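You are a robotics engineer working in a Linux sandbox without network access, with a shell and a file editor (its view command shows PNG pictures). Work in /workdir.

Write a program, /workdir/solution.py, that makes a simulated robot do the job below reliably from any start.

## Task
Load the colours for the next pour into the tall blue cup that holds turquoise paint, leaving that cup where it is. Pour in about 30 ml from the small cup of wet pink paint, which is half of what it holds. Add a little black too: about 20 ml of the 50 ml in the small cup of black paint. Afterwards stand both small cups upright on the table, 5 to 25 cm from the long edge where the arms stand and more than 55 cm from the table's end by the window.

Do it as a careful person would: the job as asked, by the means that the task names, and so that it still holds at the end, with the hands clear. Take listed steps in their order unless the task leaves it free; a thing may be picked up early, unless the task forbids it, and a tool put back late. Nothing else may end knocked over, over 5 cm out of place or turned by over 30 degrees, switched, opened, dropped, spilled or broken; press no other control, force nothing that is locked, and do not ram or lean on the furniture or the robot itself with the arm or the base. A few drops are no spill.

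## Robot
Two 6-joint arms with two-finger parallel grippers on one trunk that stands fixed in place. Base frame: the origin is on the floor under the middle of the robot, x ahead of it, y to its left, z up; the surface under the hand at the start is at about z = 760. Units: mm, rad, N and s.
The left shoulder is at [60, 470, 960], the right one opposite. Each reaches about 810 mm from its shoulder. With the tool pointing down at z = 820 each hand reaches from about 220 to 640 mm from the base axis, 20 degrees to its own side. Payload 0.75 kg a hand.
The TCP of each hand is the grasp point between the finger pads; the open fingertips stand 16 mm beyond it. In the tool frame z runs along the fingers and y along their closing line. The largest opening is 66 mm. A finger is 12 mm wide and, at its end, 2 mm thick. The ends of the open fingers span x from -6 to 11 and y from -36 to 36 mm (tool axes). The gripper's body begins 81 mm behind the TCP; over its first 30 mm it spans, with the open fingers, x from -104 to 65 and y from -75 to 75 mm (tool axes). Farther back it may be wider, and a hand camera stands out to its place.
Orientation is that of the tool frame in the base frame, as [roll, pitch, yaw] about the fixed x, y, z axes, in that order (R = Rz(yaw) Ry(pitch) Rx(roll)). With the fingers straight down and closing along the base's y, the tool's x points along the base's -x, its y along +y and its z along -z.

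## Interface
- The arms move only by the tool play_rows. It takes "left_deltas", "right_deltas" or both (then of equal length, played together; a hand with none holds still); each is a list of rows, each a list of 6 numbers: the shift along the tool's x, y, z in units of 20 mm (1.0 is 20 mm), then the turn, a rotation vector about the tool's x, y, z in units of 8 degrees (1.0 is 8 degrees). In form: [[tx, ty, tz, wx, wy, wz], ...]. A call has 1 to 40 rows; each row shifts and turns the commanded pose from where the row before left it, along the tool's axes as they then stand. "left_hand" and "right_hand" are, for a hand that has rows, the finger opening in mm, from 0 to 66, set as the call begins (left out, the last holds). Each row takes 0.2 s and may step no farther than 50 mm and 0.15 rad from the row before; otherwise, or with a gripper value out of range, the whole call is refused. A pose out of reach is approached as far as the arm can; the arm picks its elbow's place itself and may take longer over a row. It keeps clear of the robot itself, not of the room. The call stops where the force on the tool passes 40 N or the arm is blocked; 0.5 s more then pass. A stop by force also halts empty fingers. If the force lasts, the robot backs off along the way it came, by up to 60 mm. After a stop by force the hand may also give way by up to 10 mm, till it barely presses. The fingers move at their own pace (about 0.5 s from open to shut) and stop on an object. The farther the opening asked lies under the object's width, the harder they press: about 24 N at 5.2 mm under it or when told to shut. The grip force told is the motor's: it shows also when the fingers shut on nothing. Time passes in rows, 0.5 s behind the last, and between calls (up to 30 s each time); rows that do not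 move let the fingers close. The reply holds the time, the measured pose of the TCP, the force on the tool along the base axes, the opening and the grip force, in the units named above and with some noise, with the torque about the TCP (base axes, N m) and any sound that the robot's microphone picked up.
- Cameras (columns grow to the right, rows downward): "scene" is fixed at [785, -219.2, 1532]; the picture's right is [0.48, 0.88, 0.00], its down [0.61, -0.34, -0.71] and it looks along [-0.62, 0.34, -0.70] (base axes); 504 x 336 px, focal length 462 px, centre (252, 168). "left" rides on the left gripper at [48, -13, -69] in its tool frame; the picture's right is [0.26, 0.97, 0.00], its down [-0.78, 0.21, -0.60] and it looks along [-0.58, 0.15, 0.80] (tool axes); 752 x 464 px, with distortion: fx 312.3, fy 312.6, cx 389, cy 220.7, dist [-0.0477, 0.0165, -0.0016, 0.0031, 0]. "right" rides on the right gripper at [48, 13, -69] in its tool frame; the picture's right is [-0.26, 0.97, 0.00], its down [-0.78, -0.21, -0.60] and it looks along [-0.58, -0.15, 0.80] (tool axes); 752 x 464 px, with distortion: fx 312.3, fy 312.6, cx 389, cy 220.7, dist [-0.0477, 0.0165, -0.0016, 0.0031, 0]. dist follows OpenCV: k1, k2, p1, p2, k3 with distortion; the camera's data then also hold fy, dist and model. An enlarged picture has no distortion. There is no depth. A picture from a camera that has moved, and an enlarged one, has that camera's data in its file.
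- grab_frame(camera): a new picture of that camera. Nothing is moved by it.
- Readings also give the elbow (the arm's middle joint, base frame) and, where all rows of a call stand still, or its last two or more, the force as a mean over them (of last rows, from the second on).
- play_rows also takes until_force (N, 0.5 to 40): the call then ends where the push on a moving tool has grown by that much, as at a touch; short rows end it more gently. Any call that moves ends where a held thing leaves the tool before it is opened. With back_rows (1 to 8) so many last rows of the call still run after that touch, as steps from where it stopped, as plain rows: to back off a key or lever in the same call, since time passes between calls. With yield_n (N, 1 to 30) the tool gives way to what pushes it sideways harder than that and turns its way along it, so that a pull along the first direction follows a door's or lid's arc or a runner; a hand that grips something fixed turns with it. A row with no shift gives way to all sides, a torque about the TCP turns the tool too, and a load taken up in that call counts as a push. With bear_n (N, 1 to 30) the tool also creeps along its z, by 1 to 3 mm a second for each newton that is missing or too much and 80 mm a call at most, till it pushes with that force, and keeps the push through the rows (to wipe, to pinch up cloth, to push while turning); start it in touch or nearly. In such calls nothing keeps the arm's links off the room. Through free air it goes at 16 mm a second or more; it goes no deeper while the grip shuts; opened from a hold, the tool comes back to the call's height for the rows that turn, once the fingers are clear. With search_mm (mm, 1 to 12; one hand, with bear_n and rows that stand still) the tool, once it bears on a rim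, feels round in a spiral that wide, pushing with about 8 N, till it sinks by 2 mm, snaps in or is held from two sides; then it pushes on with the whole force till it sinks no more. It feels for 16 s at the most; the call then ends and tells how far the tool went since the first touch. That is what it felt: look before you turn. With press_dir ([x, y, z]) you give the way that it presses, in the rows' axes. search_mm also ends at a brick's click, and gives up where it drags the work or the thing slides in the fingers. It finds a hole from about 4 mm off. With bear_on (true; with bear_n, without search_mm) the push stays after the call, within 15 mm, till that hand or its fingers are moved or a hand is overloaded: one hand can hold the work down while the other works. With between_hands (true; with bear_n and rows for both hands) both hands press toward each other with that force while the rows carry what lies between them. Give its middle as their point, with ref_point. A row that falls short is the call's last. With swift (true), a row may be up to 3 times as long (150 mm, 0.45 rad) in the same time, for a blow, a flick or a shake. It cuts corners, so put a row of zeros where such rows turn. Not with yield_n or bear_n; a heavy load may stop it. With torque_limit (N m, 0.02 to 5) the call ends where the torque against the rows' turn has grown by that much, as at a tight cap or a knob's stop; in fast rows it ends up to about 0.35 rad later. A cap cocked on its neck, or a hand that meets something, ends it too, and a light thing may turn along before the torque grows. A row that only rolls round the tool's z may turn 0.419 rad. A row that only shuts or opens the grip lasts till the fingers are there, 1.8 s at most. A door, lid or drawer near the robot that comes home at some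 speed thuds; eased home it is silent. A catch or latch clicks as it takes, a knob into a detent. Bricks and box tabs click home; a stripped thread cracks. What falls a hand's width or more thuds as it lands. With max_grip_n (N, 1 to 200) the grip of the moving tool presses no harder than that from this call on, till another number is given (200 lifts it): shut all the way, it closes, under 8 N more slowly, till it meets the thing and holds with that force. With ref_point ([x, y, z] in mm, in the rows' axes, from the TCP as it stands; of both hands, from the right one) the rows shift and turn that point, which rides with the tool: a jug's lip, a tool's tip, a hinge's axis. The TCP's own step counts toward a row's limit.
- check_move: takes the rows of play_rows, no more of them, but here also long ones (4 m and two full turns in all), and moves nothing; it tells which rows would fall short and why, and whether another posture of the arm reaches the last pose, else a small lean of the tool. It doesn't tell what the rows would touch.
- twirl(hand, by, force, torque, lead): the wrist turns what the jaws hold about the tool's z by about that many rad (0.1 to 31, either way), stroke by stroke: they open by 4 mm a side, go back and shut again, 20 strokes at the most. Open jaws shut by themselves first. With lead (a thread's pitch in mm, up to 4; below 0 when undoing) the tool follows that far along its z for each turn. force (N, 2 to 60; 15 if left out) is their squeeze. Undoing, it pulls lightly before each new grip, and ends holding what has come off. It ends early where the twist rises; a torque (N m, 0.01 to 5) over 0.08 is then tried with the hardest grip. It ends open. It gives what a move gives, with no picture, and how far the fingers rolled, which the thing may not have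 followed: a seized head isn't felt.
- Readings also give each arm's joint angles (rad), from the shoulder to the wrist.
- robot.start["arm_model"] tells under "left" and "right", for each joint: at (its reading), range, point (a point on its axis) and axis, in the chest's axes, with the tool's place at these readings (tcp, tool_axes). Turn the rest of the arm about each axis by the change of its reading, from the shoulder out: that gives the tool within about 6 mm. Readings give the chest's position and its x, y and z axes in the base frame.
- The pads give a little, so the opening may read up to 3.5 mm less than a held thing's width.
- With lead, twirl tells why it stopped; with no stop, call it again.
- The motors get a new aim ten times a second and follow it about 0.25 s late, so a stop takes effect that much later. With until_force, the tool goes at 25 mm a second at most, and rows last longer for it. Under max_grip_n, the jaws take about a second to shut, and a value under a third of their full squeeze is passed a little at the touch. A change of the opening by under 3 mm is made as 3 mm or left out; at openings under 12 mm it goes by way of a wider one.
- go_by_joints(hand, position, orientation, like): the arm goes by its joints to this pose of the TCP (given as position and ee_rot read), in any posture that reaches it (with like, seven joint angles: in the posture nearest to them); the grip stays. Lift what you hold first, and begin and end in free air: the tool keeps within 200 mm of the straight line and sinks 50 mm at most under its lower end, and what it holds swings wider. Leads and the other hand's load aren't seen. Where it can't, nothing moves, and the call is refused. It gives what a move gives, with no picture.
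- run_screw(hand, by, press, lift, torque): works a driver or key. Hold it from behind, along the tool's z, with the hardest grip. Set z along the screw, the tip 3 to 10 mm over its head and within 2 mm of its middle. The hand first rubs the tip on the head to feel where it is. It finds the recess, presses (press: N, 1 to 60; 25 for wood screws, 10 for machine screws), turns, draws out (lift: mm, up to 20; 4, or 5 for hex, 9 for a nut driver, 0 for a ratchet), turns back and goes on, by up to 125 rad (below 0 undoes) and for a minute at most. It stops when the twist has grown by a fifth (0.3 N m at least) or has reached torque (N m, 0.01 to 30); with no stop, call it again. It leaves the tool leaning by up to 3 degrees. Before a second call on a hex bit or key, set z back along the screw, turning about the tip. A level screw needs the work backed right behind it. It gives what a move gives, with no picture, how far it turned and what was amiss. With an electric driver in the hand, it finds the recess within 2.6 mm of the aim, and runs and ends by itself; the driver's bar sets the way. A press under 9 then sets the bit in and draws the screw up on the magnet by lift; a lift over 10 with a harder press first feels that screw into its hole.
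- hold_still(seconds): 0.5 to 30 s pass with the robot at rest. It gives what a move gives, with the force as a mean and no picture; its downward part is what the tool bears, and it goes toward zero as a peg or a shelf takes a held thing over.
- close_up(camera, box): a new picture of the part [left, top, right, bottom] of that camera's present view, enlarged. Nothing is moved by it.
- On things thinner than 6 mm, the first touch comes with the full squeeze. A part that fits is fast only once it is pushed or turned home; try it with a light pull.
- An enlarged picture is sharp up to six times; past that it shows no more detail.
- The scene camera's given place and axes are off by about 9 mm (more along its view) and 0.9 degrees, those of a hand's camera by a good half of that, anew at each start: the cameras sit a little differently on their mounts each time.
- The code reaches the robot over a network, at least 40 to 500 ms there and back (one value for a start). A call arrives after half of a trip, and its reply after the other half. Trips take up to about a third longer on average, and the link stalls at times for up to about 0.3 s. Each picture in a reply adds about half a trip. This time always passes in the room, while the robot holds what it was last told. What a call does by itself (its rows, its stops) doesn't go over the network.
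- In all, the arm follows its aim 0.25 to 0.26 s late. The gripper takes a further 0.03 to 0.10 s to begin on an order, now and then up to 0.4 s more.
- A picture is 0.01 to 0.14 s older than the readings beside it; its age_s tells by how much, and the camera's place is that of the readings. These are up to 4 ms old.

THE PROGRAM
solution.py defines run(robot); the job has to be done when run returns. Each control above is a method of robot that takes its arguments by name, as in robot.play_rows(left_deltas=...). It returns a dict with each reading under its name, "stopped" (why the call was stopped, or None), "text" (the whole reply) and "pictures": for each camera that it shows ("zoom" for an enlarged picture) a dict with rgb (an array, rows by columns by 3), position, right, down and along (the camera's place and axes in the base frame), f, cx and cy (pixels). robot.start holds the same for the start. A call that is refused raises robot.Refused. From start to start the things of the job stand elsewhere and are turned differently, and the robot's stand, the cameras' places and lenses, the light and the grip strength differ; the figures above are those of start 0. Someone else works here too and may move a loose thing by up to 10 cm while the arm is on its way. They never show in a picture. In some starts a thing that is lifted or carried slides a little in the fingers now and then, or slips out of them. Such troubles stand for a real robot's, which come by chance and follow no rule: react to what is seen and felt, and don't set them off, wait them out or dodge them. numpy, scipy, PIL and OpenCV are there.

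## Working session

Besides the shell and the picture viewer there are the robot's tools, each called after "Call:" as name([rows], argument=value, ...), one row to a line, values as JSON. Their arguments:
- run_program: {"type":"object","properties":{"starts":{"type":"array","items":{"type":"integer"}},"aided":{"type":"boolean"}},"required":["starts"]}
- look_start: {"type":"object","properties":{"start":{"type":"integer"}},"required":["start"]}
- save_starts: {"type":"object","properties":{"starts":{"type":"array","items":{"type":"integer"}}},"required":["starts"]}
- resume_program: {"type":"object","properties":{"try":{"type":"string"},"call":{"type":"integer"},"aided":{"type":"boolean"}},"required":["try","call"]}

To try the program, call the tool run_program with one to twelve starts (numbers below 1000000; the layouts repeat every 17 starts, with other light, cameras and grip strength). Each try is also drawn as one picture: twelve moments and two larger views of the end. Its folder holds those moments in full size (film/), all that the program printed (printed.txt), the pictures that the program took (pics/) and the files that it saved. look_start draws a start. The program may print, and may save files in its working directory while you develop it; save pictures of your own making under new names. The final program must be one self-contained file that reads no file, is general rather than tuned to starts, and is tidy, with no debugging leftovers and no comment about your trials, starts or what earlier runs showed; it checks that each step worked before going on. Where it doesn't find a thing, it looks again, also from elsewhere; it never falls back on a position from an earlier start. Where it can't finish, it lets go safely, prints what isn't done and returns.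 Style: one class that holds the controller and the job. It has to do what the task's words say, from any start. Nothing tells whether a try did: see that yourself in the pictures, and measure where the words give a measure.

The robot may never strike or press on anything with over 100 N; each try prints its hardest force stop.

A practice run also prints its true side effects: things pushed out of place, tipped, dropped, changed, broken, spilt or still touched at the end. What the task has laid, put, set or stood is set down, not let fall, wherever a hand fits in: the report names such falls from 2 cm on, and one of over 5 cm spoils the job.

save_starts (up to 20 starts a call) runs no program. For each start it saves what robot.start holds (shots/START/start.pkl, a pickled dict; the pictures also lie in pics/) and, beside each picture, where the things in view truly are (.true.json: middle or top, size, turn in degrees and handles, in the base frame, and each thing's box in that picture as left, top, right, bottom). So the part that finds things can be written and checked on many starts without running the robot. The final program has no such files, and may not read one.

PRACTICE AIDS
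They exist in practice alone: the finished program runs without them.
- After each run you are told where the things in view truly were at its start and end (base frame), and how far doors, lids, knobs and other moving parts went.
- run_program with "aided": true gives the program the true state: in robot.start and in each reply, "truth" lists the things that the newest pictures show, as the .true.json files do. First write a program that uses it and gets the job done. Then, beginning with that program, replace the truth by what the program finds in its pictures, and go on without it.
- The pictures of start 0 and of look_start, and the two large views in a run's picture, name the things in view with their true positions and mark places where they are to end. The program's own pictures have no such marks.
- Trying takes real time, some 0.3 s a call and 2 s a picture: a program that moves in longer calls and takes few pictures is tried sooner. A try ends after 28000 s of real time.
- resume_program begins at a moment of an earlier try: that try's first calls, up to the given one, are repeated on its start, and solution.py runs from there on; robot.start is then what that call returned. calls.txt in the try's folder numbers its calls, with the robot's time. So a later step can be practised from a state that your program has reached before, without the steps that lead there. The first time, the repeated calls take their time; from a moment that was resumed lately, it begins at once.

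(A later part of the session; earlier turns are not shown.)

```bash
cd /workdir; cat dev/p2a_pic.py dev/p2b_cups.py
```

```text
    # ------------------------------------------------------------------ pictures

    def view(self, picture, camera):
        """A picture with its camera, put where that has been found to be."""
        u, _, v = np.linalg.svd([picture["right"], picture["down"], picture["along"]])
        view = SimpleNamespace(image=np.asarray(picture["rgb"], np.float32), lens=picture.get("dist"),
                               focal=np.array([picture["f"], picture.get("fy", picture["f"])]),
                               centre=np.array([picture["cx"], picture["cy"]]) - 0.5,
                               place=np.array(picture["position"], float), axes=u @ v)
        if camera == "scene":
            view.place += self.shift
        else:
            place, axes = self.reading(camera)
            offset = view.place - place + axes @ self.mount[camera]
            view.place = place + self.level[camera] @ offset
            view.axes = view.axes @ self.level[camera].T
        return view

    def look(self, camera):
        picture = self.act("grab_frame", camera=camera)["pictures"][camera]
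        if camera != "scene" and self.mount_sure[camera] < 0.95 and self.state[camera + "_width"] > OPEN - 1:
            self.find_mount(camera, self.view(picture, camera))
        return self.view(picture, camera)

    def enlarge(self, camera, view, around, radius):
        """A closer picture of a ring that a view shows."""
        pixels = self.project(view, self.ring(around, radius))
        box = np.clip([pixels.min(0), pixels.max(0)], 0, view.image.shape[1::-1])
        reply = self.act("close_up", camera=camera, box=box.astype(int).ravel().tolist())
        return self.view(reply["pictures"]["zoom"], camera)

    def find_mount(self, hand, view):
        """Finds where a hand's camera truly sits from the outline of the open fingertips."""
        tip = np.array([[-0.7, 33, 16], [9.3, 33, 16], [9.3, 34.6, 16]])
        ends = np.array([[tip[0], [-5.5, 33, -9]], tip[:2], [tip[2], [14.35, 45.4, -9]]])
        ends = np.concatenate([ends, ends * [1, -1, 1]])
        place, axes = self.pose(hand)
        outline = place + np.linspace(ends[:, 0], ends[:, 1], 14, axis=1)[:, 1:-1] @ axes.T
        pixels = self.project(view, outline)
        out = self.unit(pixels[:, -1] - pixels[:, 0])[:, ::-1] * [1, -1]
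        middles = np.repeat(pixels.reshape(2, -1, 2).mean(1), 3, 0)
        out = np.repeat(out * np.sign((out * (pixels.mean(1) - middles)).sum(1))[:, None], 12, 0)
        light, offset = self.blur(view.image.max(-1), 1.0), np.zeros(3)
        for span, step, apart in ((12, 1.0, 3.0), (1.5, 0.25, 1.2)):
            offsets = offset + self.grid(*[np.arange(-span, span + 0.01, step)] * 3)
            pixels = self.project(view, outline.reshape(-1, 3) - offsets[:, None])
            outer, inner = self.sample(light, pixels + apart * out), self.sample(light, pixels - apart * out)
            contrast = np.clip((outer - inner) / (outer + inner + 10), -0.2, 0.5)
            best = contrast.mean(1).argmax()
            offset, sure = offsets[best], np.mean(contrast[best] > 0.08)
        if sure > self.mount_sure[hand]:
            self.mount[hand], self.mount_sure[hand] = self.mount[hand] + offset @ axes, sure

    @staticmethod
    def project(view, points):
        local = (points - view.place) @ view.axes.T
        x, y = np.moveaxis(local[..., :2] / np.maximum(local[..., 2:], 1e-3), -1, 0)
        if view.lens is not None:
            k1, k2, p1, p2, k3 = view.lens
            r = np.minimum(x * x + y * y, 4)
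            x, y = x * k + 2 * p1 * x * y + p2 * (r + 2 * x * x), y * k + p1 * (r + 2 * y * y) + 2 * p2 * x * y
        return np.clip(view.centre + view.focal * np.stack([x, y], -1), -1e4, 1e4)

    @staticmethod
    def within(view, pixels, margin=2):
        return ((pixels > margin) & (pixels < np.array(view.image.shape[1::-1]) - 1 - margin)).all(-1)

    @staticmethod
    def lookup(image, pixels):
        index = np.rint(pixels).astype(int)
        return image[np.clip(index[..., 1], 0, image.shape[0] - 1), np.clip(index[..., 0], 0, image.shape[1] - 1)]

    @staticmethod
    def sample(image, pixels):
        return cv2.remap(image, pixels.astype(np.float32), None, cv2.INTER_LINEAR, borderMode=cv2.BORDER_REPLICATE)

    @staticmethod
    def blur(image, sigma):
        return cv2.GaussianBlur(image, (0, 0), sigma)

    def ring(self, centres, radius, count=32):
        return np.asarray(centres)[..., None, :] + radius * self.heading(np.arange(count) * 2 * np.pi / count)

    def normals(self, loop):
        return self.unit(np.roll(loop, -1, -2) - np.roll(loop, 1, -2))[..., ::-1] * [1, -1]

    def edge_field(self, view, sigma, floor=2.0):
        """The direction of the picture's edges as a doubled angle, of length near 1 where they are clear."""
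        smooth = self.blur(view.image, max(0.6, sigma / 2))
        gx, gy = cv2.Sobel(smooth, -1, 1, 0) / 8, cv2.Sobel(smooth, -1, 0, 1) / 8
        tensor = self.blur(np.stack([gx * gx - gy * gy, 2 * gx * gy, gx * gx + gy * gy], -1).mean(2), sigma)
        return tensor[..., :2] / (tensor[..., 2:] + floor**2)

    def loop_score(self, view, field, loops):
        """How well each point of closed curves lies along an edge."""
        pixels = self.project(view, loops)
        nx, ny = np.moveaxis(self.normals(pixels), -1, 0)
        edge = self.lookup(field, pixels)
        return (edge[..., 0] * (nx * nx - ny * ny) + edge[..., 1] * 2 * nx * ny) * self.within(view, pixels)

    def edges_near(self, view, image, loop, reach):
        """The strongest edge across each point of a closed curve: its pixel, normal and weight.

        In an image of one channel only edges count that are brighter inside the curve.
        """
        pixels = self.project(view, loop)
        normals = self.normals(pixels)[:, None]
        steps = np.linspace(-reach, reach, 41)
        across = pixels[:, None] + normals * steps[:, None]
        along = normals[..., ::-1] * [1, -1]
        change = sum(self.sample(image, across + normals / 2 + k * along)
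                     - self.sample(image, across - normals / 2 + k * along) for k in (-2, 0, 2)) / 3
        strength = change if image.ndim == 2 else np.sqrt((change**2).mean(-1))
        best = (strength * np.exp(-0.5 * (steps / reach)**2)).argmax(1)
        each = np.arange(len(best))
        weight = np.clip(strength[each, best] / 3 - 0.3, 0, 1) * (best > 0) * (best < 40)
        return across[each, best], normals[:, 0], weight * self.within(view, pixels, reach)

    def fit_loops(self, view, images, loops, start, slack, reaches, first=None, usable=None):
        """Fits closed curves to the edges of an image each.

        Returns their parameters and, for each curve, the share of its visible part that lies on an edge.
        """
        values, curves = start, first or loops(start)
        for reach in reaches:
            edges = [self.edges_near(view, image, curve, reach) for image, curve in zip(images, curves)]
            found, normals, weight = map(np.array, zip(*edges))
            if usable is not None:
                weight = weight * self.lookup(usable, found)

            def misses(x):
                return ((self.project(view, np.array(loops(x))) - found) * normals).sum(-1)

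            values = least_squares(lambda x: np.append(misses(x) * weight, (x - start) / slack), values,
                                   loss="cauchy", f_scale=0.8, x_scale=slack, max_nfev=20).x
            curves = loops(values)
        hits = (np.abs(misses(values)) < 1.5) & (weight > 0.3)
        return values, hits.mean(1) / np.maximum(self.within(view, found).mean(1), 0.6)

    # ------------------------------------------------------------------ cups in pictures

    def tint(self, view, kind):
        """Where the picture has a cup's colour; the black paint's cup and the mixing cup are white."""
        r, g, b = np.moveaxis(self.blur(view.image, 0.8) + 4, -1, 0)
        pink = (r > 1.25 * g) & (b > 1.05 * g) & (r > b)
        blue = (b > 1.35 * r) & (g > 1.08 * r)
        return {"pink": pink, "blue": blue}.get(kind, ~pink & ~blue & (r < 1.4 * b)).astype(np.float32)

    def spot(self, view, kind, around, span):
        """The likeliest rim of a standing cup within a span of a place: how sure it is (0 to 1), and its middle."""
        top, foot, height = CUPS[kind]
        step = max(top / 14, span / 250)
        middles = around + self.grid(*[np.arange(-span, span + 1, step)] * 2, [0])
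        middles = middles[self.within(view, self.project(view, middles))]
        if self.table is not None:
            middles = middles[np.abs(self.on_table(middles)[:, 1] - 230) < 260]
        for other in set(self.rims) - {kind}:
            sight, rim = self.unit(middles - view.place), self.rims[other]
            middles = middles[np.linalg.norm(np.cross(sight, rim - view.place), axis=1) > 0.8 * CUPS[other][0]]
        tint = self.tint(view, kind)
        fill = self.lookup(tint, self.project(view, self.ring(middles, 0.8 * top, 8))).mean(-1)
        middles = middles[fill > 0.3]
        if not len(middles):
            return 0.0, around
        pixel = np.linalg.norm(middles.mean(0) - view.place) / view.focal[0]
        field = self.edge_field(view, max(0.7, 0.4 * step / pixel), 1.5)
        middles = middles[np.argsort(-self.loop_score(view, field, self.ring(middles, top)).mean(-1))[:300]]
        sight = self.unit(middles - view.place)
        middles = np.concatenate([middles + sight * farther for farther in (-16, -8, 0, 8, 16)])
        rim = self.loop_score(view, field, self.ring(middles, top)).mean(-1)
        fill = self.lookup(tint, self.project(view, self.ring(middles, 0.8 * top, 16))).mean(-1)
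        beyond = self.project(view, self.ring(middles, 1.5 * top, 16))
        if kind in ("pink", "blue"):
            score = 0.6 * rim + 0.4 * (fill - 0.5 * self.lookup(tint, beyond).mean(-1))
        else:
            bare = self.bare(view, self.front_strip())
            score = 0.55 * rim + 0.25 * self.lookup(bare, beyond).mean(-1) + 0.3 * self.contents(view, field, kind, middles) - 0.3 * (1 - fill)
        sight = middles[score.argmax()] - view.place
        return score.max(), view.place + sight * (around[2] - view.place[2]) / sight[2]

    def contents(self, view, field, kind, middles):
        """How clearly the paint's edge, or an empty cup's floor, shows through these rims."""
        top, _, height = CUPS[kind]
        best = np.zeros(len(middles))
        for depth in np.arange(0.25, 0.8, 0.03) * height if kind == "black" else [height]:
            loops = self.ring(middles - depth * UP, self.bore(kind, depth))
            share = depth / (view.place[2] - loops[..., 2:])
            shown = np.linalg.norm(loops + share * (view.place - loops) - middles[:, None], axis=-1) < 0.85 * top
            best = np.maximum(best, (self.loop_score(view, field, loops) * shown).sum(1) / np.maximum(shown.sum(1), 10))
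        return best

    def fit_rim(self, view, kind, rim, frame, span):
        """Finds a rim near where it is expected: its middle, how oval it is, and the share of it that was seen."""
        radius = CUPS[kind][0] - WALL / 2
        pixel = np.linalg.norm(rim - view.place) / view.focal[0]
        step = max(span / 11, pixel)
        shifts = self.grid(*[np.arange(-span, span + 0.1, step)] * 2, np.arange(-16, 16.1, 2)) @ frame.T
        loops = (rim + shifts)[:, None] + self.ring(np.zeros(3), radius) @ frame.T
        score = self.loop_score(view, self.edge_field(view, max(1, 0.5 * step / pixel)), loops).mean(-1)
        circle = self.ring(np.zeros(3), radius, 96)
        reaches = np.maximum(np.array([1.5, 0.8, 0.3]) * step / pixel, [4, 3, 2])
        smooth, fits = self.blur(view.image, 1.0), []
        for _ in range(4):
            shift = shifts[score.argmax()]
            score[np.linalg.norm(shifts - shift, axis=1) < 2.1 * step] = -1
            values, hits = self.fit_loops(view, [smooth], lambda x: [x[:3] + circle * [1 + x[3], 1 - x[3], 1] @ frame.T],
                                          np.append(rim + shift, 0), np.array([5, 5, 5, 0.02]), reaches)
            fits.append((values[:3], values[3], hits[0]))
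        return max(fits, key=lambda fit: fit[2])

    def paint_shade(self, view, kind, rim):
        """The picture as one channel that is brighter on the paint than on the wall, with the glints taken out."""
        disc = cv2.getStructuringElement(cv2.MORPH_ELLIPSE, (15, 15))
        shade = np.log(cv2.morphologyEx(self.blur(view.image.mean(-1), 0.7), cv2.MORPH_OPEN, disc) + 20)
        if kind == "black":
            return self.blur(-100 * shade, 1.0)
        red, green, _ = np.moveaxis(view.image, -1, 0)
        clipped = min(3 * np.mean(self.lookup(red, self.project(view, self.ring(rim, 0.5 * CUPS[kind][0]))) > 245), 1)
        return self.blur(100 * (clipped * shade + (1 - clipped) * np.log(np.maximum(red - 0.18 * green, 20))), 1.0)

    def read_cup(self, view, kind, rim, frame, span):
        """A small upright cup from close above: its rim's middle, its axis and its millilitres; None if not there.

        The rim and the paint's edge may each be squeezed oval. Their sizes tell how deep the paint lies.
        """
        rim, oval, seen = self.fit_rim(view, kind, rim, frame, span)
        if seen < 0.4:
            return None
        top, _, height = CUPS[kind]
        circle = self.ring(np.zeros(3), 1.0, 128)

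        def loops(x):
            down = np.array([x[3], x[4], -1]) * x[5]
            return [x[:3] + (top - WALL / 2) * circle * [1 + x[6], 1 - x[6], 1] @ frame.T,
                    x[:3] + (down + self.bore(kind, x[5]) * circle * [1 + x[7], 1 - x[7], 1]) @ frame.T]

        shade = self.paint_shade(view, kind, rim)
        rise = np.stack([cv2.Sobel(shade, -1, 1, 0), cv2.Sobel(shade, -1, 0, 1)], -1) / 8
        step = 1.5 * np.linalg.norm(rim - height / 2 * UP - view.place) / view.focal[0]
        shifts = self.grid(*[np.arange(-6, 6.01, step)] * 2, [0])
        options = []
        for depth, squeeze in self.grid(np.arange(0.2 * height, 0.9 * height, 1.5 * step), [0, 0.025, 0.05]):
            edge = loops(np.array([*rim, 0, 0, depth, oval, squeeze]))[1]
            pixels = self.project(view, edge[::2])
            moves = self.project(view, edge.mean(0) + shifts) - self.project(view, edge.mean(0))
            score = np.tanh((self.lookup(rise, pixels + moves[:, None]) * self.normals(pixels)).sum(-1) / 4).mean(-1)
            options.append((score.max(), depth, squeeze, edge + shifts[score.argmax()]))
        sure, depth, squeeze, edge = max(options, key=lambda option: option[0])
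        start = np.array([*rim, 0, 0, depth, oval, squeeze])
        values, hits = self.fit_loops(view, [self.blur(view.image, 1.0), shade], loops, start,
                                      np.array([5, 5, 5, 0.1, 0.1, 3, 0.02, 0.02]), (4, 3, 2.5), [loops(start)[0], edge])
        self.debug = loops(values), [o[:2] for o in options], hits, values
        return SimpleNamespace(rim=values[:3], axis=frame @ self.unit(np.append(-values[3:5], 1)), sure=sure,
                               paint=self.volume(kind, values[5]))

    def held(self, grip):
        """The held cup's rim and frame, by the hand's reading."""
        place, axes = self.pose(grip.hand)
        frame = axes @ grip.axes.T
        return place - frame @ grip.place, frame

    def blue_beside(self, grip, view):
        """The blue cup's rim from the arc that shows beside the held cup, or None."""
        rim, frame = self.held(grip)
        free = np.ones(view.image.shape[:2], np.uint8)
        cv2.fillPoly(free, [np.int32(self.project(view, rim + self.ring(np.zeros(3), CUPS[grip.kind][0] + 1.5) @ frame.T))], 0)
        tint, radius = self.tint(view, "blue"), CUPS["blue"][0]
        middles = self.rims["blue"] + self.grid(*[np.arange(-120, 121, 2.5)] * 2, [0])
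        inner, outer = (self.project(view, self.ring(middles, radius + off, 72)) for off in (-3, 3))
        shown = self.within(view, inner) & self.within(view, outer) & self.lookup(free, inner) & self.lookup(free, outer)
        arc = ((self.lookup(tint, inner) - self.lookup(tint, outer)) * shown).mean(-1)
        values, hits = self.fit_loops(view, [self.blur(view.image, 1.0)], lambda x: [self.ring(x, radius, 144)],
                                      middles[arc.argmax()], np.array([5, 5, 1.5]), (6, 4, 2), usable=free)
        self.log("arc", arc.max(), hits[0])
        return values if min(arc.max(), hits[0]) > 0.15 else None
```

```bash
cd /workdir; cat dev/p2c_survey.py dev/p3_plan.py
```

```text
    # ------------------------------------------------------------------ the table

    def on_table(self, points):
        """Distances along the long edge, away from the window, and in from that edge."""
        return (points - self.table.origin) @ self.table.axes.T

    def from_table(self, places):
        return self.table.origin + np.asarray(places) @ self.table.axes

    def bare(self, view, patch):
        """Where the picture has the colour of the table top, which most of a patch of points lies on."""
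        colours = np.log(self.blur(view.image, 1.0) + 6)
        light = colours.mean(-1)
        hue = np.stack([colours[..., 0] - colours[..., 2], colours[..., 1] - light], -1)
        pixels = self.project(view, patch)
        pixels = pixels[self.within(view, pixels)]
        pixels = pixels[np.abs(self.lookup(hue, pixels)).max(-1) < 0.3]
        if len(pixels) < 10:
            return np.zeros_like(light)
        lights = self.lookup(light, pixels)
        pixels = pixels[lights > np.percentile(lights, 90) - 0.25]
        darker = np.median(self.lookup(light, pixels)) - light
        tinge = np.linalg.norm((hue - np.median(self.lookup(hue, pixels), 0)) * [1, 2], axis=-1)
        return (np.clip(3.5 - np.abs(darker) / 0.15, 0, 1) * np.clip(3 - tinge / 0.04, 0, 1)).astype(np.float32)

    def find_edge(self, view, rim):
        """Sets the table's long edge from the line between its top and the floor, on the robot's side of a cup."""
        foot = np.append(rim[:2], TABLE_Z)
        bare = self.bare(view, foot + self.grid(*[np.arange(-200, 201, 10.0)] * 2, [0]))
        best = (0.0, 0.0, 0.0)
        distances, spread = np.arange(-20, 520, 2.0), np.arange(-600, 601, 15.0)
        for angle in np.radians(np.arange(-70, 70.1, 0.5)):
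            points = foot + self.grid(-distances, spread) @ self.heading([angle, angle + np.pi / 2])
            pixels = self.project(view, points).reshape(len(distances), -1, 2)
            seen, top = self.within(view, pixels), self.lookup(bare, pixels)
            inner, outer = slice(0, -20), slice(20, None)
            step = np.minimum(top[inner], top[7:-13]) - np.maximum(top[13:-7], top[outer])
            length = 15 * (np.maximum(step, -0.2) * seen[inner] * seen[outer]).sum(1)
            length = np.convolve(length, np.ones(5) / 5, "same")
            best = max(best, (length.max(), angle, distances[length.argmax() + 10]))
        length, angle, distance = best
        if length > 150:
            self.table = SimpleNamespace(origin=foot - distance * self.heading(angle), end=None,
                                         axes=self.heading([angle + np.pi / 2, angle]))
        return length

    def lookout(self, along, hands):
        """Pictures from high over the table's edge, with the hand turned by these angles, as its fingers hide much."""
        offsets = self.grid(np.arange(-500, 501, 50.0), np.arange(-160, 101, 40.0))
        places = self.from_table(offsets + [along, 0])
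        aim = self.from_table([along, 280]) - places
        axes = self.turn(2, np.arctan2(aim[:, 1], aim[:, 0])) @ self.turn(1, np.pi)
        places[:, 2] = LOOKOUT_Z
        options = []
        for hand in hands:
            ease = self.ease(SimpleNamespace(hand=hand, branch=1, kind=None), places[:, None], axes[:, None], False)
            merit = np.minimum(ease, 0.6) - np.hypot(*(offsets + [0, 80]).T) / 300
            options += [(merit[i], hand, i) for i in np.flatnonzero((ease > 0.2) & (places[:, 0] > 40))]
        for _, hand, i in sorted(options, reverse=True)[:40:8]:
            try:
                self.make_way(hand)
                self.swing(hand, places[i], axes[i])
                return self.align(self.pan(hand, PANS))
            except self.Trouble as trouble:
                print(f"Looking from another place, as {trouble}.")
        return []

    def pan(self, hand, angles):
        place, axes = self.pose(hand)
        views = []
        for angle in angles:
            if angle:
                self.follow(hand, place, self.turn(2, angle) @ axes, spin=40.0)
            views.append(self.look(hand))
        return views

    def align(self, views):
        """Turns a hand's pictures so that the cups known already lie where they show them."""
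        seen, known = list(0.03 * np.eye(3)), list(0.03 * np.eye(3))
        for view, kind in itertools.product(views, set(self.rims) - {"white"}):
            sight = self.rims[kind] - view.place
            sure, rim = self.spot(view, kind, self.rims[kind], 0.13 * (sight @ sight) / abs(sight[2]))
            if sure > SURE:
                seen.append(self.unit(rim - view.place))
                known.append(self.unit(sight))
        turn = Rotation.align_vectors(known, seen)[0]
        for view in views if turn.magnitude() < 0.16 else []:
            view.axes = view.axes @ turn.as_matrix().T
        return views

    def find_cups(self, views, kinds):
        """Notes those of the cups that some picture shows clearly."""
        for kind in kinds:
            around = np.array([450.0, 0.0, TABLE_Z + CUPS[kind][2]])
            sure, rim = max((self.spot(view, kind, around, 850) for view in views), key=lambda s: s[0], default=(0, 0))
            if sure > SURE - 0.1 * (kind == "white"):
                self.rims[kind] = rim

    def front_strip(self):
        return self.from_table(self.grid(np.arange(-900, 601, 20.0), np.arange(30, 400, 20.0)))

    def flat(self, view):
        """Where the picture shows the table top or the blue cloth on it."""
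        r, g, b = np.moveaxis(self.blur(view.image, 0.8), -1, 0)
        cloth = cv2.morphologyEx(((b > 1.75 * r) & (b > 1.4 * g)).astype(np.uint8), cv2.MORPH_CLOSE, np.ones((9, 9)))
        return (self.bare(view, self.front_strip()) > 0.7) | (cloth > 0)

    def find_end(self, view):
        """The table's end by the window, a line across it with table on the near side only: its length and place."""
        flat = self.flat(view)
        alongs, inwards = np.arange(-1500, -100, 3.0), np.arange(20, 700, 10.0)
        best = (0.0, 0.0)
        for skew in np.arange(-0.1, 0.101, 0.01):
            places = self.grid(alongs, inwards)
            places[:, 0] += skew * (places[:, 1] - 150)
            pixels = self.project(view, self.from_table(places)).reshape(len(alongs), -1, 2)
            seen = self.within(view, pixels)
            top = self.lookup(flat, pixels) & seen
            length = 10 * (top[7:] & top[5:-2] & ~top[2:-5] & ~top[:-7] & seen[:-7]).sum(1)
            beyond = np.convolve(top.mean(1), np.ones(70) / 70)[:len(length)]
            length = np.convolve(length * np.clip(1 - 3 * beyond, 0, 1), np.ones(3) / 3, "same")
            best = max(best, (length.max(), alongs[length.argmax()] + 10.5))
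        return best

    def map_clutter(self, views):
        """Maps how tall things may be: up to the first layer where some picture shows flat table behind them."""
        def disc(diameter):
            return cv2.getStructuringElement(cv2.MORPH_ELLIPSE, (int(diameter / MAP_CELL),) * 2)

        def broad(cells):
            return cv2.morphologyEx(cells.astype(np.uint8), cv2.MORPH_OPEN, disc(35))

        places = MAP_CORNER + MAP_CELL * self.grid(*map(np.arange, MAP_SHAPE)).reshape(*MAP_SHAPE, 2)
        points, free = self.from_table(places), places[..., 1] < 30
        for kind, rim in self.rims.items():
            free |= np.linalg.norm((points - rim)[..., :2], axis=-1) < CUPS[kind][0] + 25
        covered, hidden = np.array([~free] * (len(LAYERS) - 1)), np.zeros(MAP_SHAPE, np.uint8)
        for view in views:
            flat, sight = self.flat(view), view.place - points
            steep, behind = self.unit(sight)[..., 2] > 0.42, np.zeros(MAP_SHAPE, bool)
            for kind, rim in self.rims.items():
                for height in np.linspace(0, CUPS[kind][2], 5):
                    passing = points + sight * height / sight[..., 2:]
                    behind |= np.linalg.norm((passing - rim)[..., :2], axis=-1) < CUPS[kind][0] + 5
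            hidden |= behind & steep
            for layer, height in zip(covered, LAYERS):
                pixels = self.project(view, points + height * UP)
                clear = steep & self.within(view, pixels) & self.lookup(flat, pixels) & ~(behind & (height == 0))
                layer &= cv2.dilate(broad(~clear), disc(25)) > 0
        covered = np.logical_and.accumulate(covered)
        covered[:-1] &= cv2.dilate(hidden, disc(35)) == 0    # what is low there is taken for the cups themselves
        self.clutter = [(height, MAP_CELL * cv2.distanceTransform(1 - broad(layer), cv2.DIST_L2, 5))
                        for height, layer in zip(LAYERS[1:], covered)]

    # ------------------------------------------------------------------ planning

    @staticmethod
    def hand_balls(opening):
        """The gripper as balls in the tool frame: x, y, z, radius. The fingers come first."""
        finger = [(1, 12, 5), (5, -5, 9), (10, -28, 14), (16, -52, 20), (14, -72, 20)]
        balls = [(PAD_MIDDLE, side * (opening / 2 + out), z, r) for side in (-1, 1) for out, z, r in finger]
        balls += [(x, y, -96, 20) for x in (-18, 25) for y in (-57, -20, 20, 57)]
        balls += [(48, 0, -82, 24), (-82, -10, -104, 26), (-82, 10, -104, 26), (-45, 0, -130, 28),
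                  (0, 0, -140, 40), (0, 0, -WRIST, 40)]
        return np.array(balls, float)

    def cup_balls(self, grip):
        """The held cup's wall as small balls in the tool frame."""
        top, foot, height = CUPS[grip.kind]
        share, angle = self.grid(np.linspace(0, 1, 4), np.arange(12) * np.pi / 6).T
        wall = (top + (foot - top) * share)[:, None] * self.heading(angle) - np.outer(share * height, UP)
        return np.column_stack([(wall - grip.place) @ grip.axes, np.ones(len(wall))])

    def planned_grip(self, kind, hand, slope, branch):
        """A grip: the tool's place and axes in the cup's frame, whose origin is the rim's middle."""
        c, s = np.cos(slope), np.sin(slope)
        axes = np.array([[s, 0, c], [0, -1, 0], [c, 0, -s]])
        return SimpleNamespace(kind=kind, hand=hand, branch=branch, axes=axes,
                               place=np.array([GRIP_PAST_MIDDLE, 0, -GRIP_DEPTH]) - PAD_MIDDLE * axes[:, 0])

    @staticmethod
    def holding(grip, rims, frames):
        """Tool poses that put the cup's rim and frame there."""
        places = rims + frames @ grip.place
        return places, np.broadcast_to(frames @ grip.axes, places.shape + (3,))

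    def room(self, points, radii, ignore):
        """How far these balls stay from the robot's stand, the cups and the clutter."""
        gap = np.linalg.norm(np.maximum(np.maximum(STAND[0] - points, points - STAND[1]), 0), axis=-1)
        posts = [(rim, CUPS[kind][0]) for kind, rim in self.rims.items() if kind not in ignore]
        posts += [(shoulder, 100.0) for shoulder in self.shoulder.values()]
        for top, radius in posts:
            aside = np.hypot(points[..., 0] - top[0], points[..., 1] - top[1]) - radius
            gap = np.minimum(gap, np.hypot(np.maximum(aside, 0), np.maximum(points[..., 2] - top[2], 0)))
        cells = (self.on_table(points) - MAP_CORNER)[..., ::-1] / MAP_CELL
        for height, aside in self.clutter:
            gap = np.minimum(gap, np.hypot(self.lookup(aside, cells), np.maximum(points[..., 2] - TABLE_Z - height, 0)))
        return (gap - radii).min(-1)

    def ease(self, grip, places, axes, loaded, ignore=()):
        """How comfortable paths (..., poses) are: under 0 impossible, 1 with room to spare everywhere."""
        q = self.inverse(grip.hand, places, axes, grip.branch)
        free = np.minimum(q - self.limits[0], self.limits[1] - q).min(-1)
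        ease = np.minimum((free - 0.08) / 0.35, (np.abs(q[..., 4]) - 0.18) / 0.35)
        ease = np.minimum(ease, (q[..., 2] - LEAN - 0.25) / 0.5).min(-1)
        ease = np.where(np.abs(np.diff(q, axis=-2)).max((-1, -2), initial=0) > 1.6, -1.0, ease)
        possible = ease > 0
        balls = np.vstack([self.hand_balls(54), self.cup_balls(grip)]) if loaded else self.hand_balls(OPEN)
        places, axes = places[possible], axes[possible]
        wrist = places - WRIST * axes[..., 2]
        elbow = self.forward(grip.hand, q[possible])[2]
        forearm = wrist[..., None, :] + np.array([[0.2], [0.4], [0.6]]) * (elbow - wrist)[..., None, :]
        points = np.concatenate([places[..., None, :] + balls[:, :3] @ np.swapaxes(axes, -1, -2), forearm], -2)
        gap = self.room(points, np.append(balls[:, 3], [30] * 3), (grip.kind, *ignore)).min(-1)
        ease[possible] = np.minimum(ease[possible], np.maximum((gap - 6) / 30, -0.5))
        return np.minimum(ease, 1 + 0.1 * (ease - 1))

    def approach(self, grip, rim, yaw):
        """Poses of the open hand on its way to a standing cup, from high over it to round it."""
        frames = self.turn(2, yaw)[..., None, :, :]
        stages = np.array([[-15, 0, 270], [-15, 0, 150], [-20, 0, 56], [-30, 0, 4], [0, 0, 0]], float)
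        places, axes = self.holding(grip, rim[..., None, :] + (frames @ stages[..., None])[..., 0], frames)
        reach = (places - WRIST * axes[..., 2] - self.shoulder[grip.hand])[..., 0, :]
        out = np.linalg.norm(reach[..., :2], axis=-1, keepdims=True)
        excess = np.maximum(out - np.sqrt(550**2 - reach[..., 2:]**2), 0)
        places[..., 0, :2] -= reach[..., :2] / out * excess
        return places, axes

    def carry(self, grip, start, yaw, end, end_yaw):
        """Poses that take an upright cup from one place and yaw to another at carrying height."""
        share = np.linspace(0, 1, 9)
        rims = start + share[:, None] * (end - start)
        rims[:, 2] = TABLE_Z + CARRY_HEIGHT + CUPS[grip.kind][2]
        return self.holding(grip, rims, self.turn(2, yaw + share * self.wrap(end_yaw - yaw)))

    def pouring(self, grip, yaw, side, tilts):
        """Poses that tilt the cup over the blue one; side is the lip's angle in the cup's frame."""
        lip = CUPS[grip.kind][0] * self.heading(side)
        balls = np.vstack([self.hand_balls(54), self.cup_balls(grip)])
        frames = self.turn(1, TILTS) @ self.turn(2, -side)
        points = (grip.place + balls[:, :3] @ grip.axes.T - lip) @ np.swapaxes(frames, 1, 2)
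        aside = np.maximum(np.hypot(points[..., 0] + LIP_PAST_MIDDLE, points[..., 1]) - CUPS["blue"][0] - 5, 0)
        over = (balls[:, 3] + POUR_GAP)**2 - aside**2
        heights = np.where(over > 0, np.sqrt(np.abs(over)) - points[..., 2], 0).max(1)
        heights = np.interp(tilts, TILTS, np.maximum.accumulate(heights[::-1])[::-1])
        way = np.asarray(yaw + side)[..., None]
        frames = self.turn(2, way) @ self.turn(1, tilts) @ self.turn(2, -side)
        lips = self.rims["blue"] + LIP_PAST_MIDDLE * self.heading(way) + heights[:, None] * UP
        return self.holding(grip, lips - frames @ lip, frames)

    def pour_goals(self, grip):
        """For each yaw, the best side to pour at, and the places beside the blue cup from which the hand sees it."""
        eases = np.array([self.ease(grip, *self.pouring(grip, YAWS, side, TILTS), True, ["blue"]) for side in POUR_SIDES])
        worths = -0.15 * POUR_SIDES**2
        best = np.where(eases > 0, np.sqrt(np.abs(eases)) + worths[:, None], -1).argmax(0)
        which, bearings = self.grid(np.arange(len(YAWS)), PEEK_BEARINGS).T
        yaws, best, which = YAWS[which.astype(int)], best[which.astype(int)], which.astype(int)
        over = np.append(self.rims["blue"][:2], TABLE_Z + CARRY_HEIGHT + CUPS[grip.kind][2])
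        rims = over - np.linspace(PEEK_DISTANCE, 30, 3)[:, None] * self.heading(yaws + bearings)[:, None]
        peek = self.ease(grip, *self.holding(grip, rims, self.turn(2, yaws)[:, None]), True)
        half_hidden = (bearings > 0) == (grip.hand == "left")    # by the finger nearer to the camera
        return SimpleNamespace(rims=rims[:, 0], yaws=yaws, eases=np.minimum(eases[best, which], peek),
                               worths=worths[best] - 0.08 * half_hidden, sides=POUR_SIDES[best])

    def stand_goals(self, grip, rims, worths):
        """These places to stand a cup at, each at many yaws."""
        which, yaws = self.grid(np.arange(len(rims)), YAWS[::3]).T
        which = which.astype(int)
        return SimpleNamespace(rims=rims[which], yaws=yaws, worths=worths[which], sides=np.zeros(len(yaws)),
                               eases=self.ease(grip, *self.approach(grip, rims[which], yaws), False))

    def free_places(self, kind, step):
        """Places for a cup in the wanted strip, and their worth: well inside it, clear of the cups, and near."""
        home, least = self.rims[kind], self.table.end + FROM_END
        places = self.grid(least + np.arange(40, 700, step), np.arange(FROM_EDGE[0] + 25, FROM_EDGE[1] - 24, step))
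        rims = self.from_table(places)
        rims[:, 2] = home[2]
        nearest = np.min([np.hypot(*(rims - rim)[:, :2].T) - CUPS[other][0] - CUPS[kind][0]
                          for other, rim in self.rims.items() if other != kind], 0)
        worths = (0.6 * np.minimum((places[:, 0] - least) / 80, 1) + 0.4 * np.minimum(nearest / 70, 1)
                  + 0.4 * np.minimum((100 - np.abs(places[:, 1] - np.mean(FROM_EDGE))) / 50, 1)
                  - np.linalg.norm(rims - home, axis=1) / 2000)
        return rims[nearest > 25], worths[nearest > 25]

    def plan_carry(self, grip, rim, yaws, eases, goals):
        """The best goal to carry a cup to from one of these yaws, or None."""
        worst = np.minimum(eases[:, None], goals.eases)
        turned = np.abs(self.wrap(goals.yaws - yaws[:, None]))
        merits = np.sqrt(np.abs(worst)) + 0.1 * (eases[:, None] + goals.eases) + goals.worths - 0.05 * turned
        starts, ends = np.nonzero(worst > 0)
        best = None
        for i, j in sorted(zip(starts, ends), key=lambda pair: -merits[pair])[:400]:
            if best and merits[i, j] <= best.merit:
                break
            places, axes = self.carry(grip, rim, yaws[i], goals.rims[j], goals.yaws[j])
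            ease = min(self.ease(grip, places[None], axes[None], True)[0], worst[i, j])
            merit = merits[i, j] - np.sqrt(worst[i, j]) + np.sqrt(abs(ease))
            if ease > 0 and (best is None or merit > best.merit):
                best = SimpleNamespace(merit=merit, ease=ease, grip=grip, yaw=yaws[i], goal=goals.rims[j],
                                       goal_yaw=goals.yaws[j], side=goals.sides[j])
        return best

    def plan_held(self, grip, goals):
        rim, frame = self.held(grip)
        return self.plan_carry(grip, rim, np.array([self.yaw_of(frame)]), np.ones(1), goals)

    def plan_pick(self, kind, rim, goals_of):
        """The best way to take up a cup that stands there, for the goals that a grip has; or None."""
        plans = []
        for hand, slope, branch in itertools.product(self.shoulder, GRIP_SLOPES, (1, -1)):
            grip = self.planned_grip(kind, hand, np.radians(slope), branch)
            eases = self.ease(grip, *self.approach(grip, rim, YAWS), False)
            plan = self.plan_carry(grip, rim, YAWS, eases, goals_of(grip)) if eases.max() > 0 else None
            if plan:
                plan.merit -= 0.01 * abs(slope - GRIP_SLOPES[0])
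                plans.append(plan)
        return max(plans, key=lambda plan: plan.merit, default=None)

    def handier_places(self, kind):
        """Places from which a cup is easy to pour, and how easy."""
        rims, _ = self.free_places(kind, 75.0)
        plans = [self.plan_pick(kind, rim, self.pour_goals) for rim in rims]
        merits = np.array([plan.merit if plan and plan.ease > 2 * TIGHT else 0.0 for plan in plans])
        return rims[merits > 0], merits[merits > 0]
```

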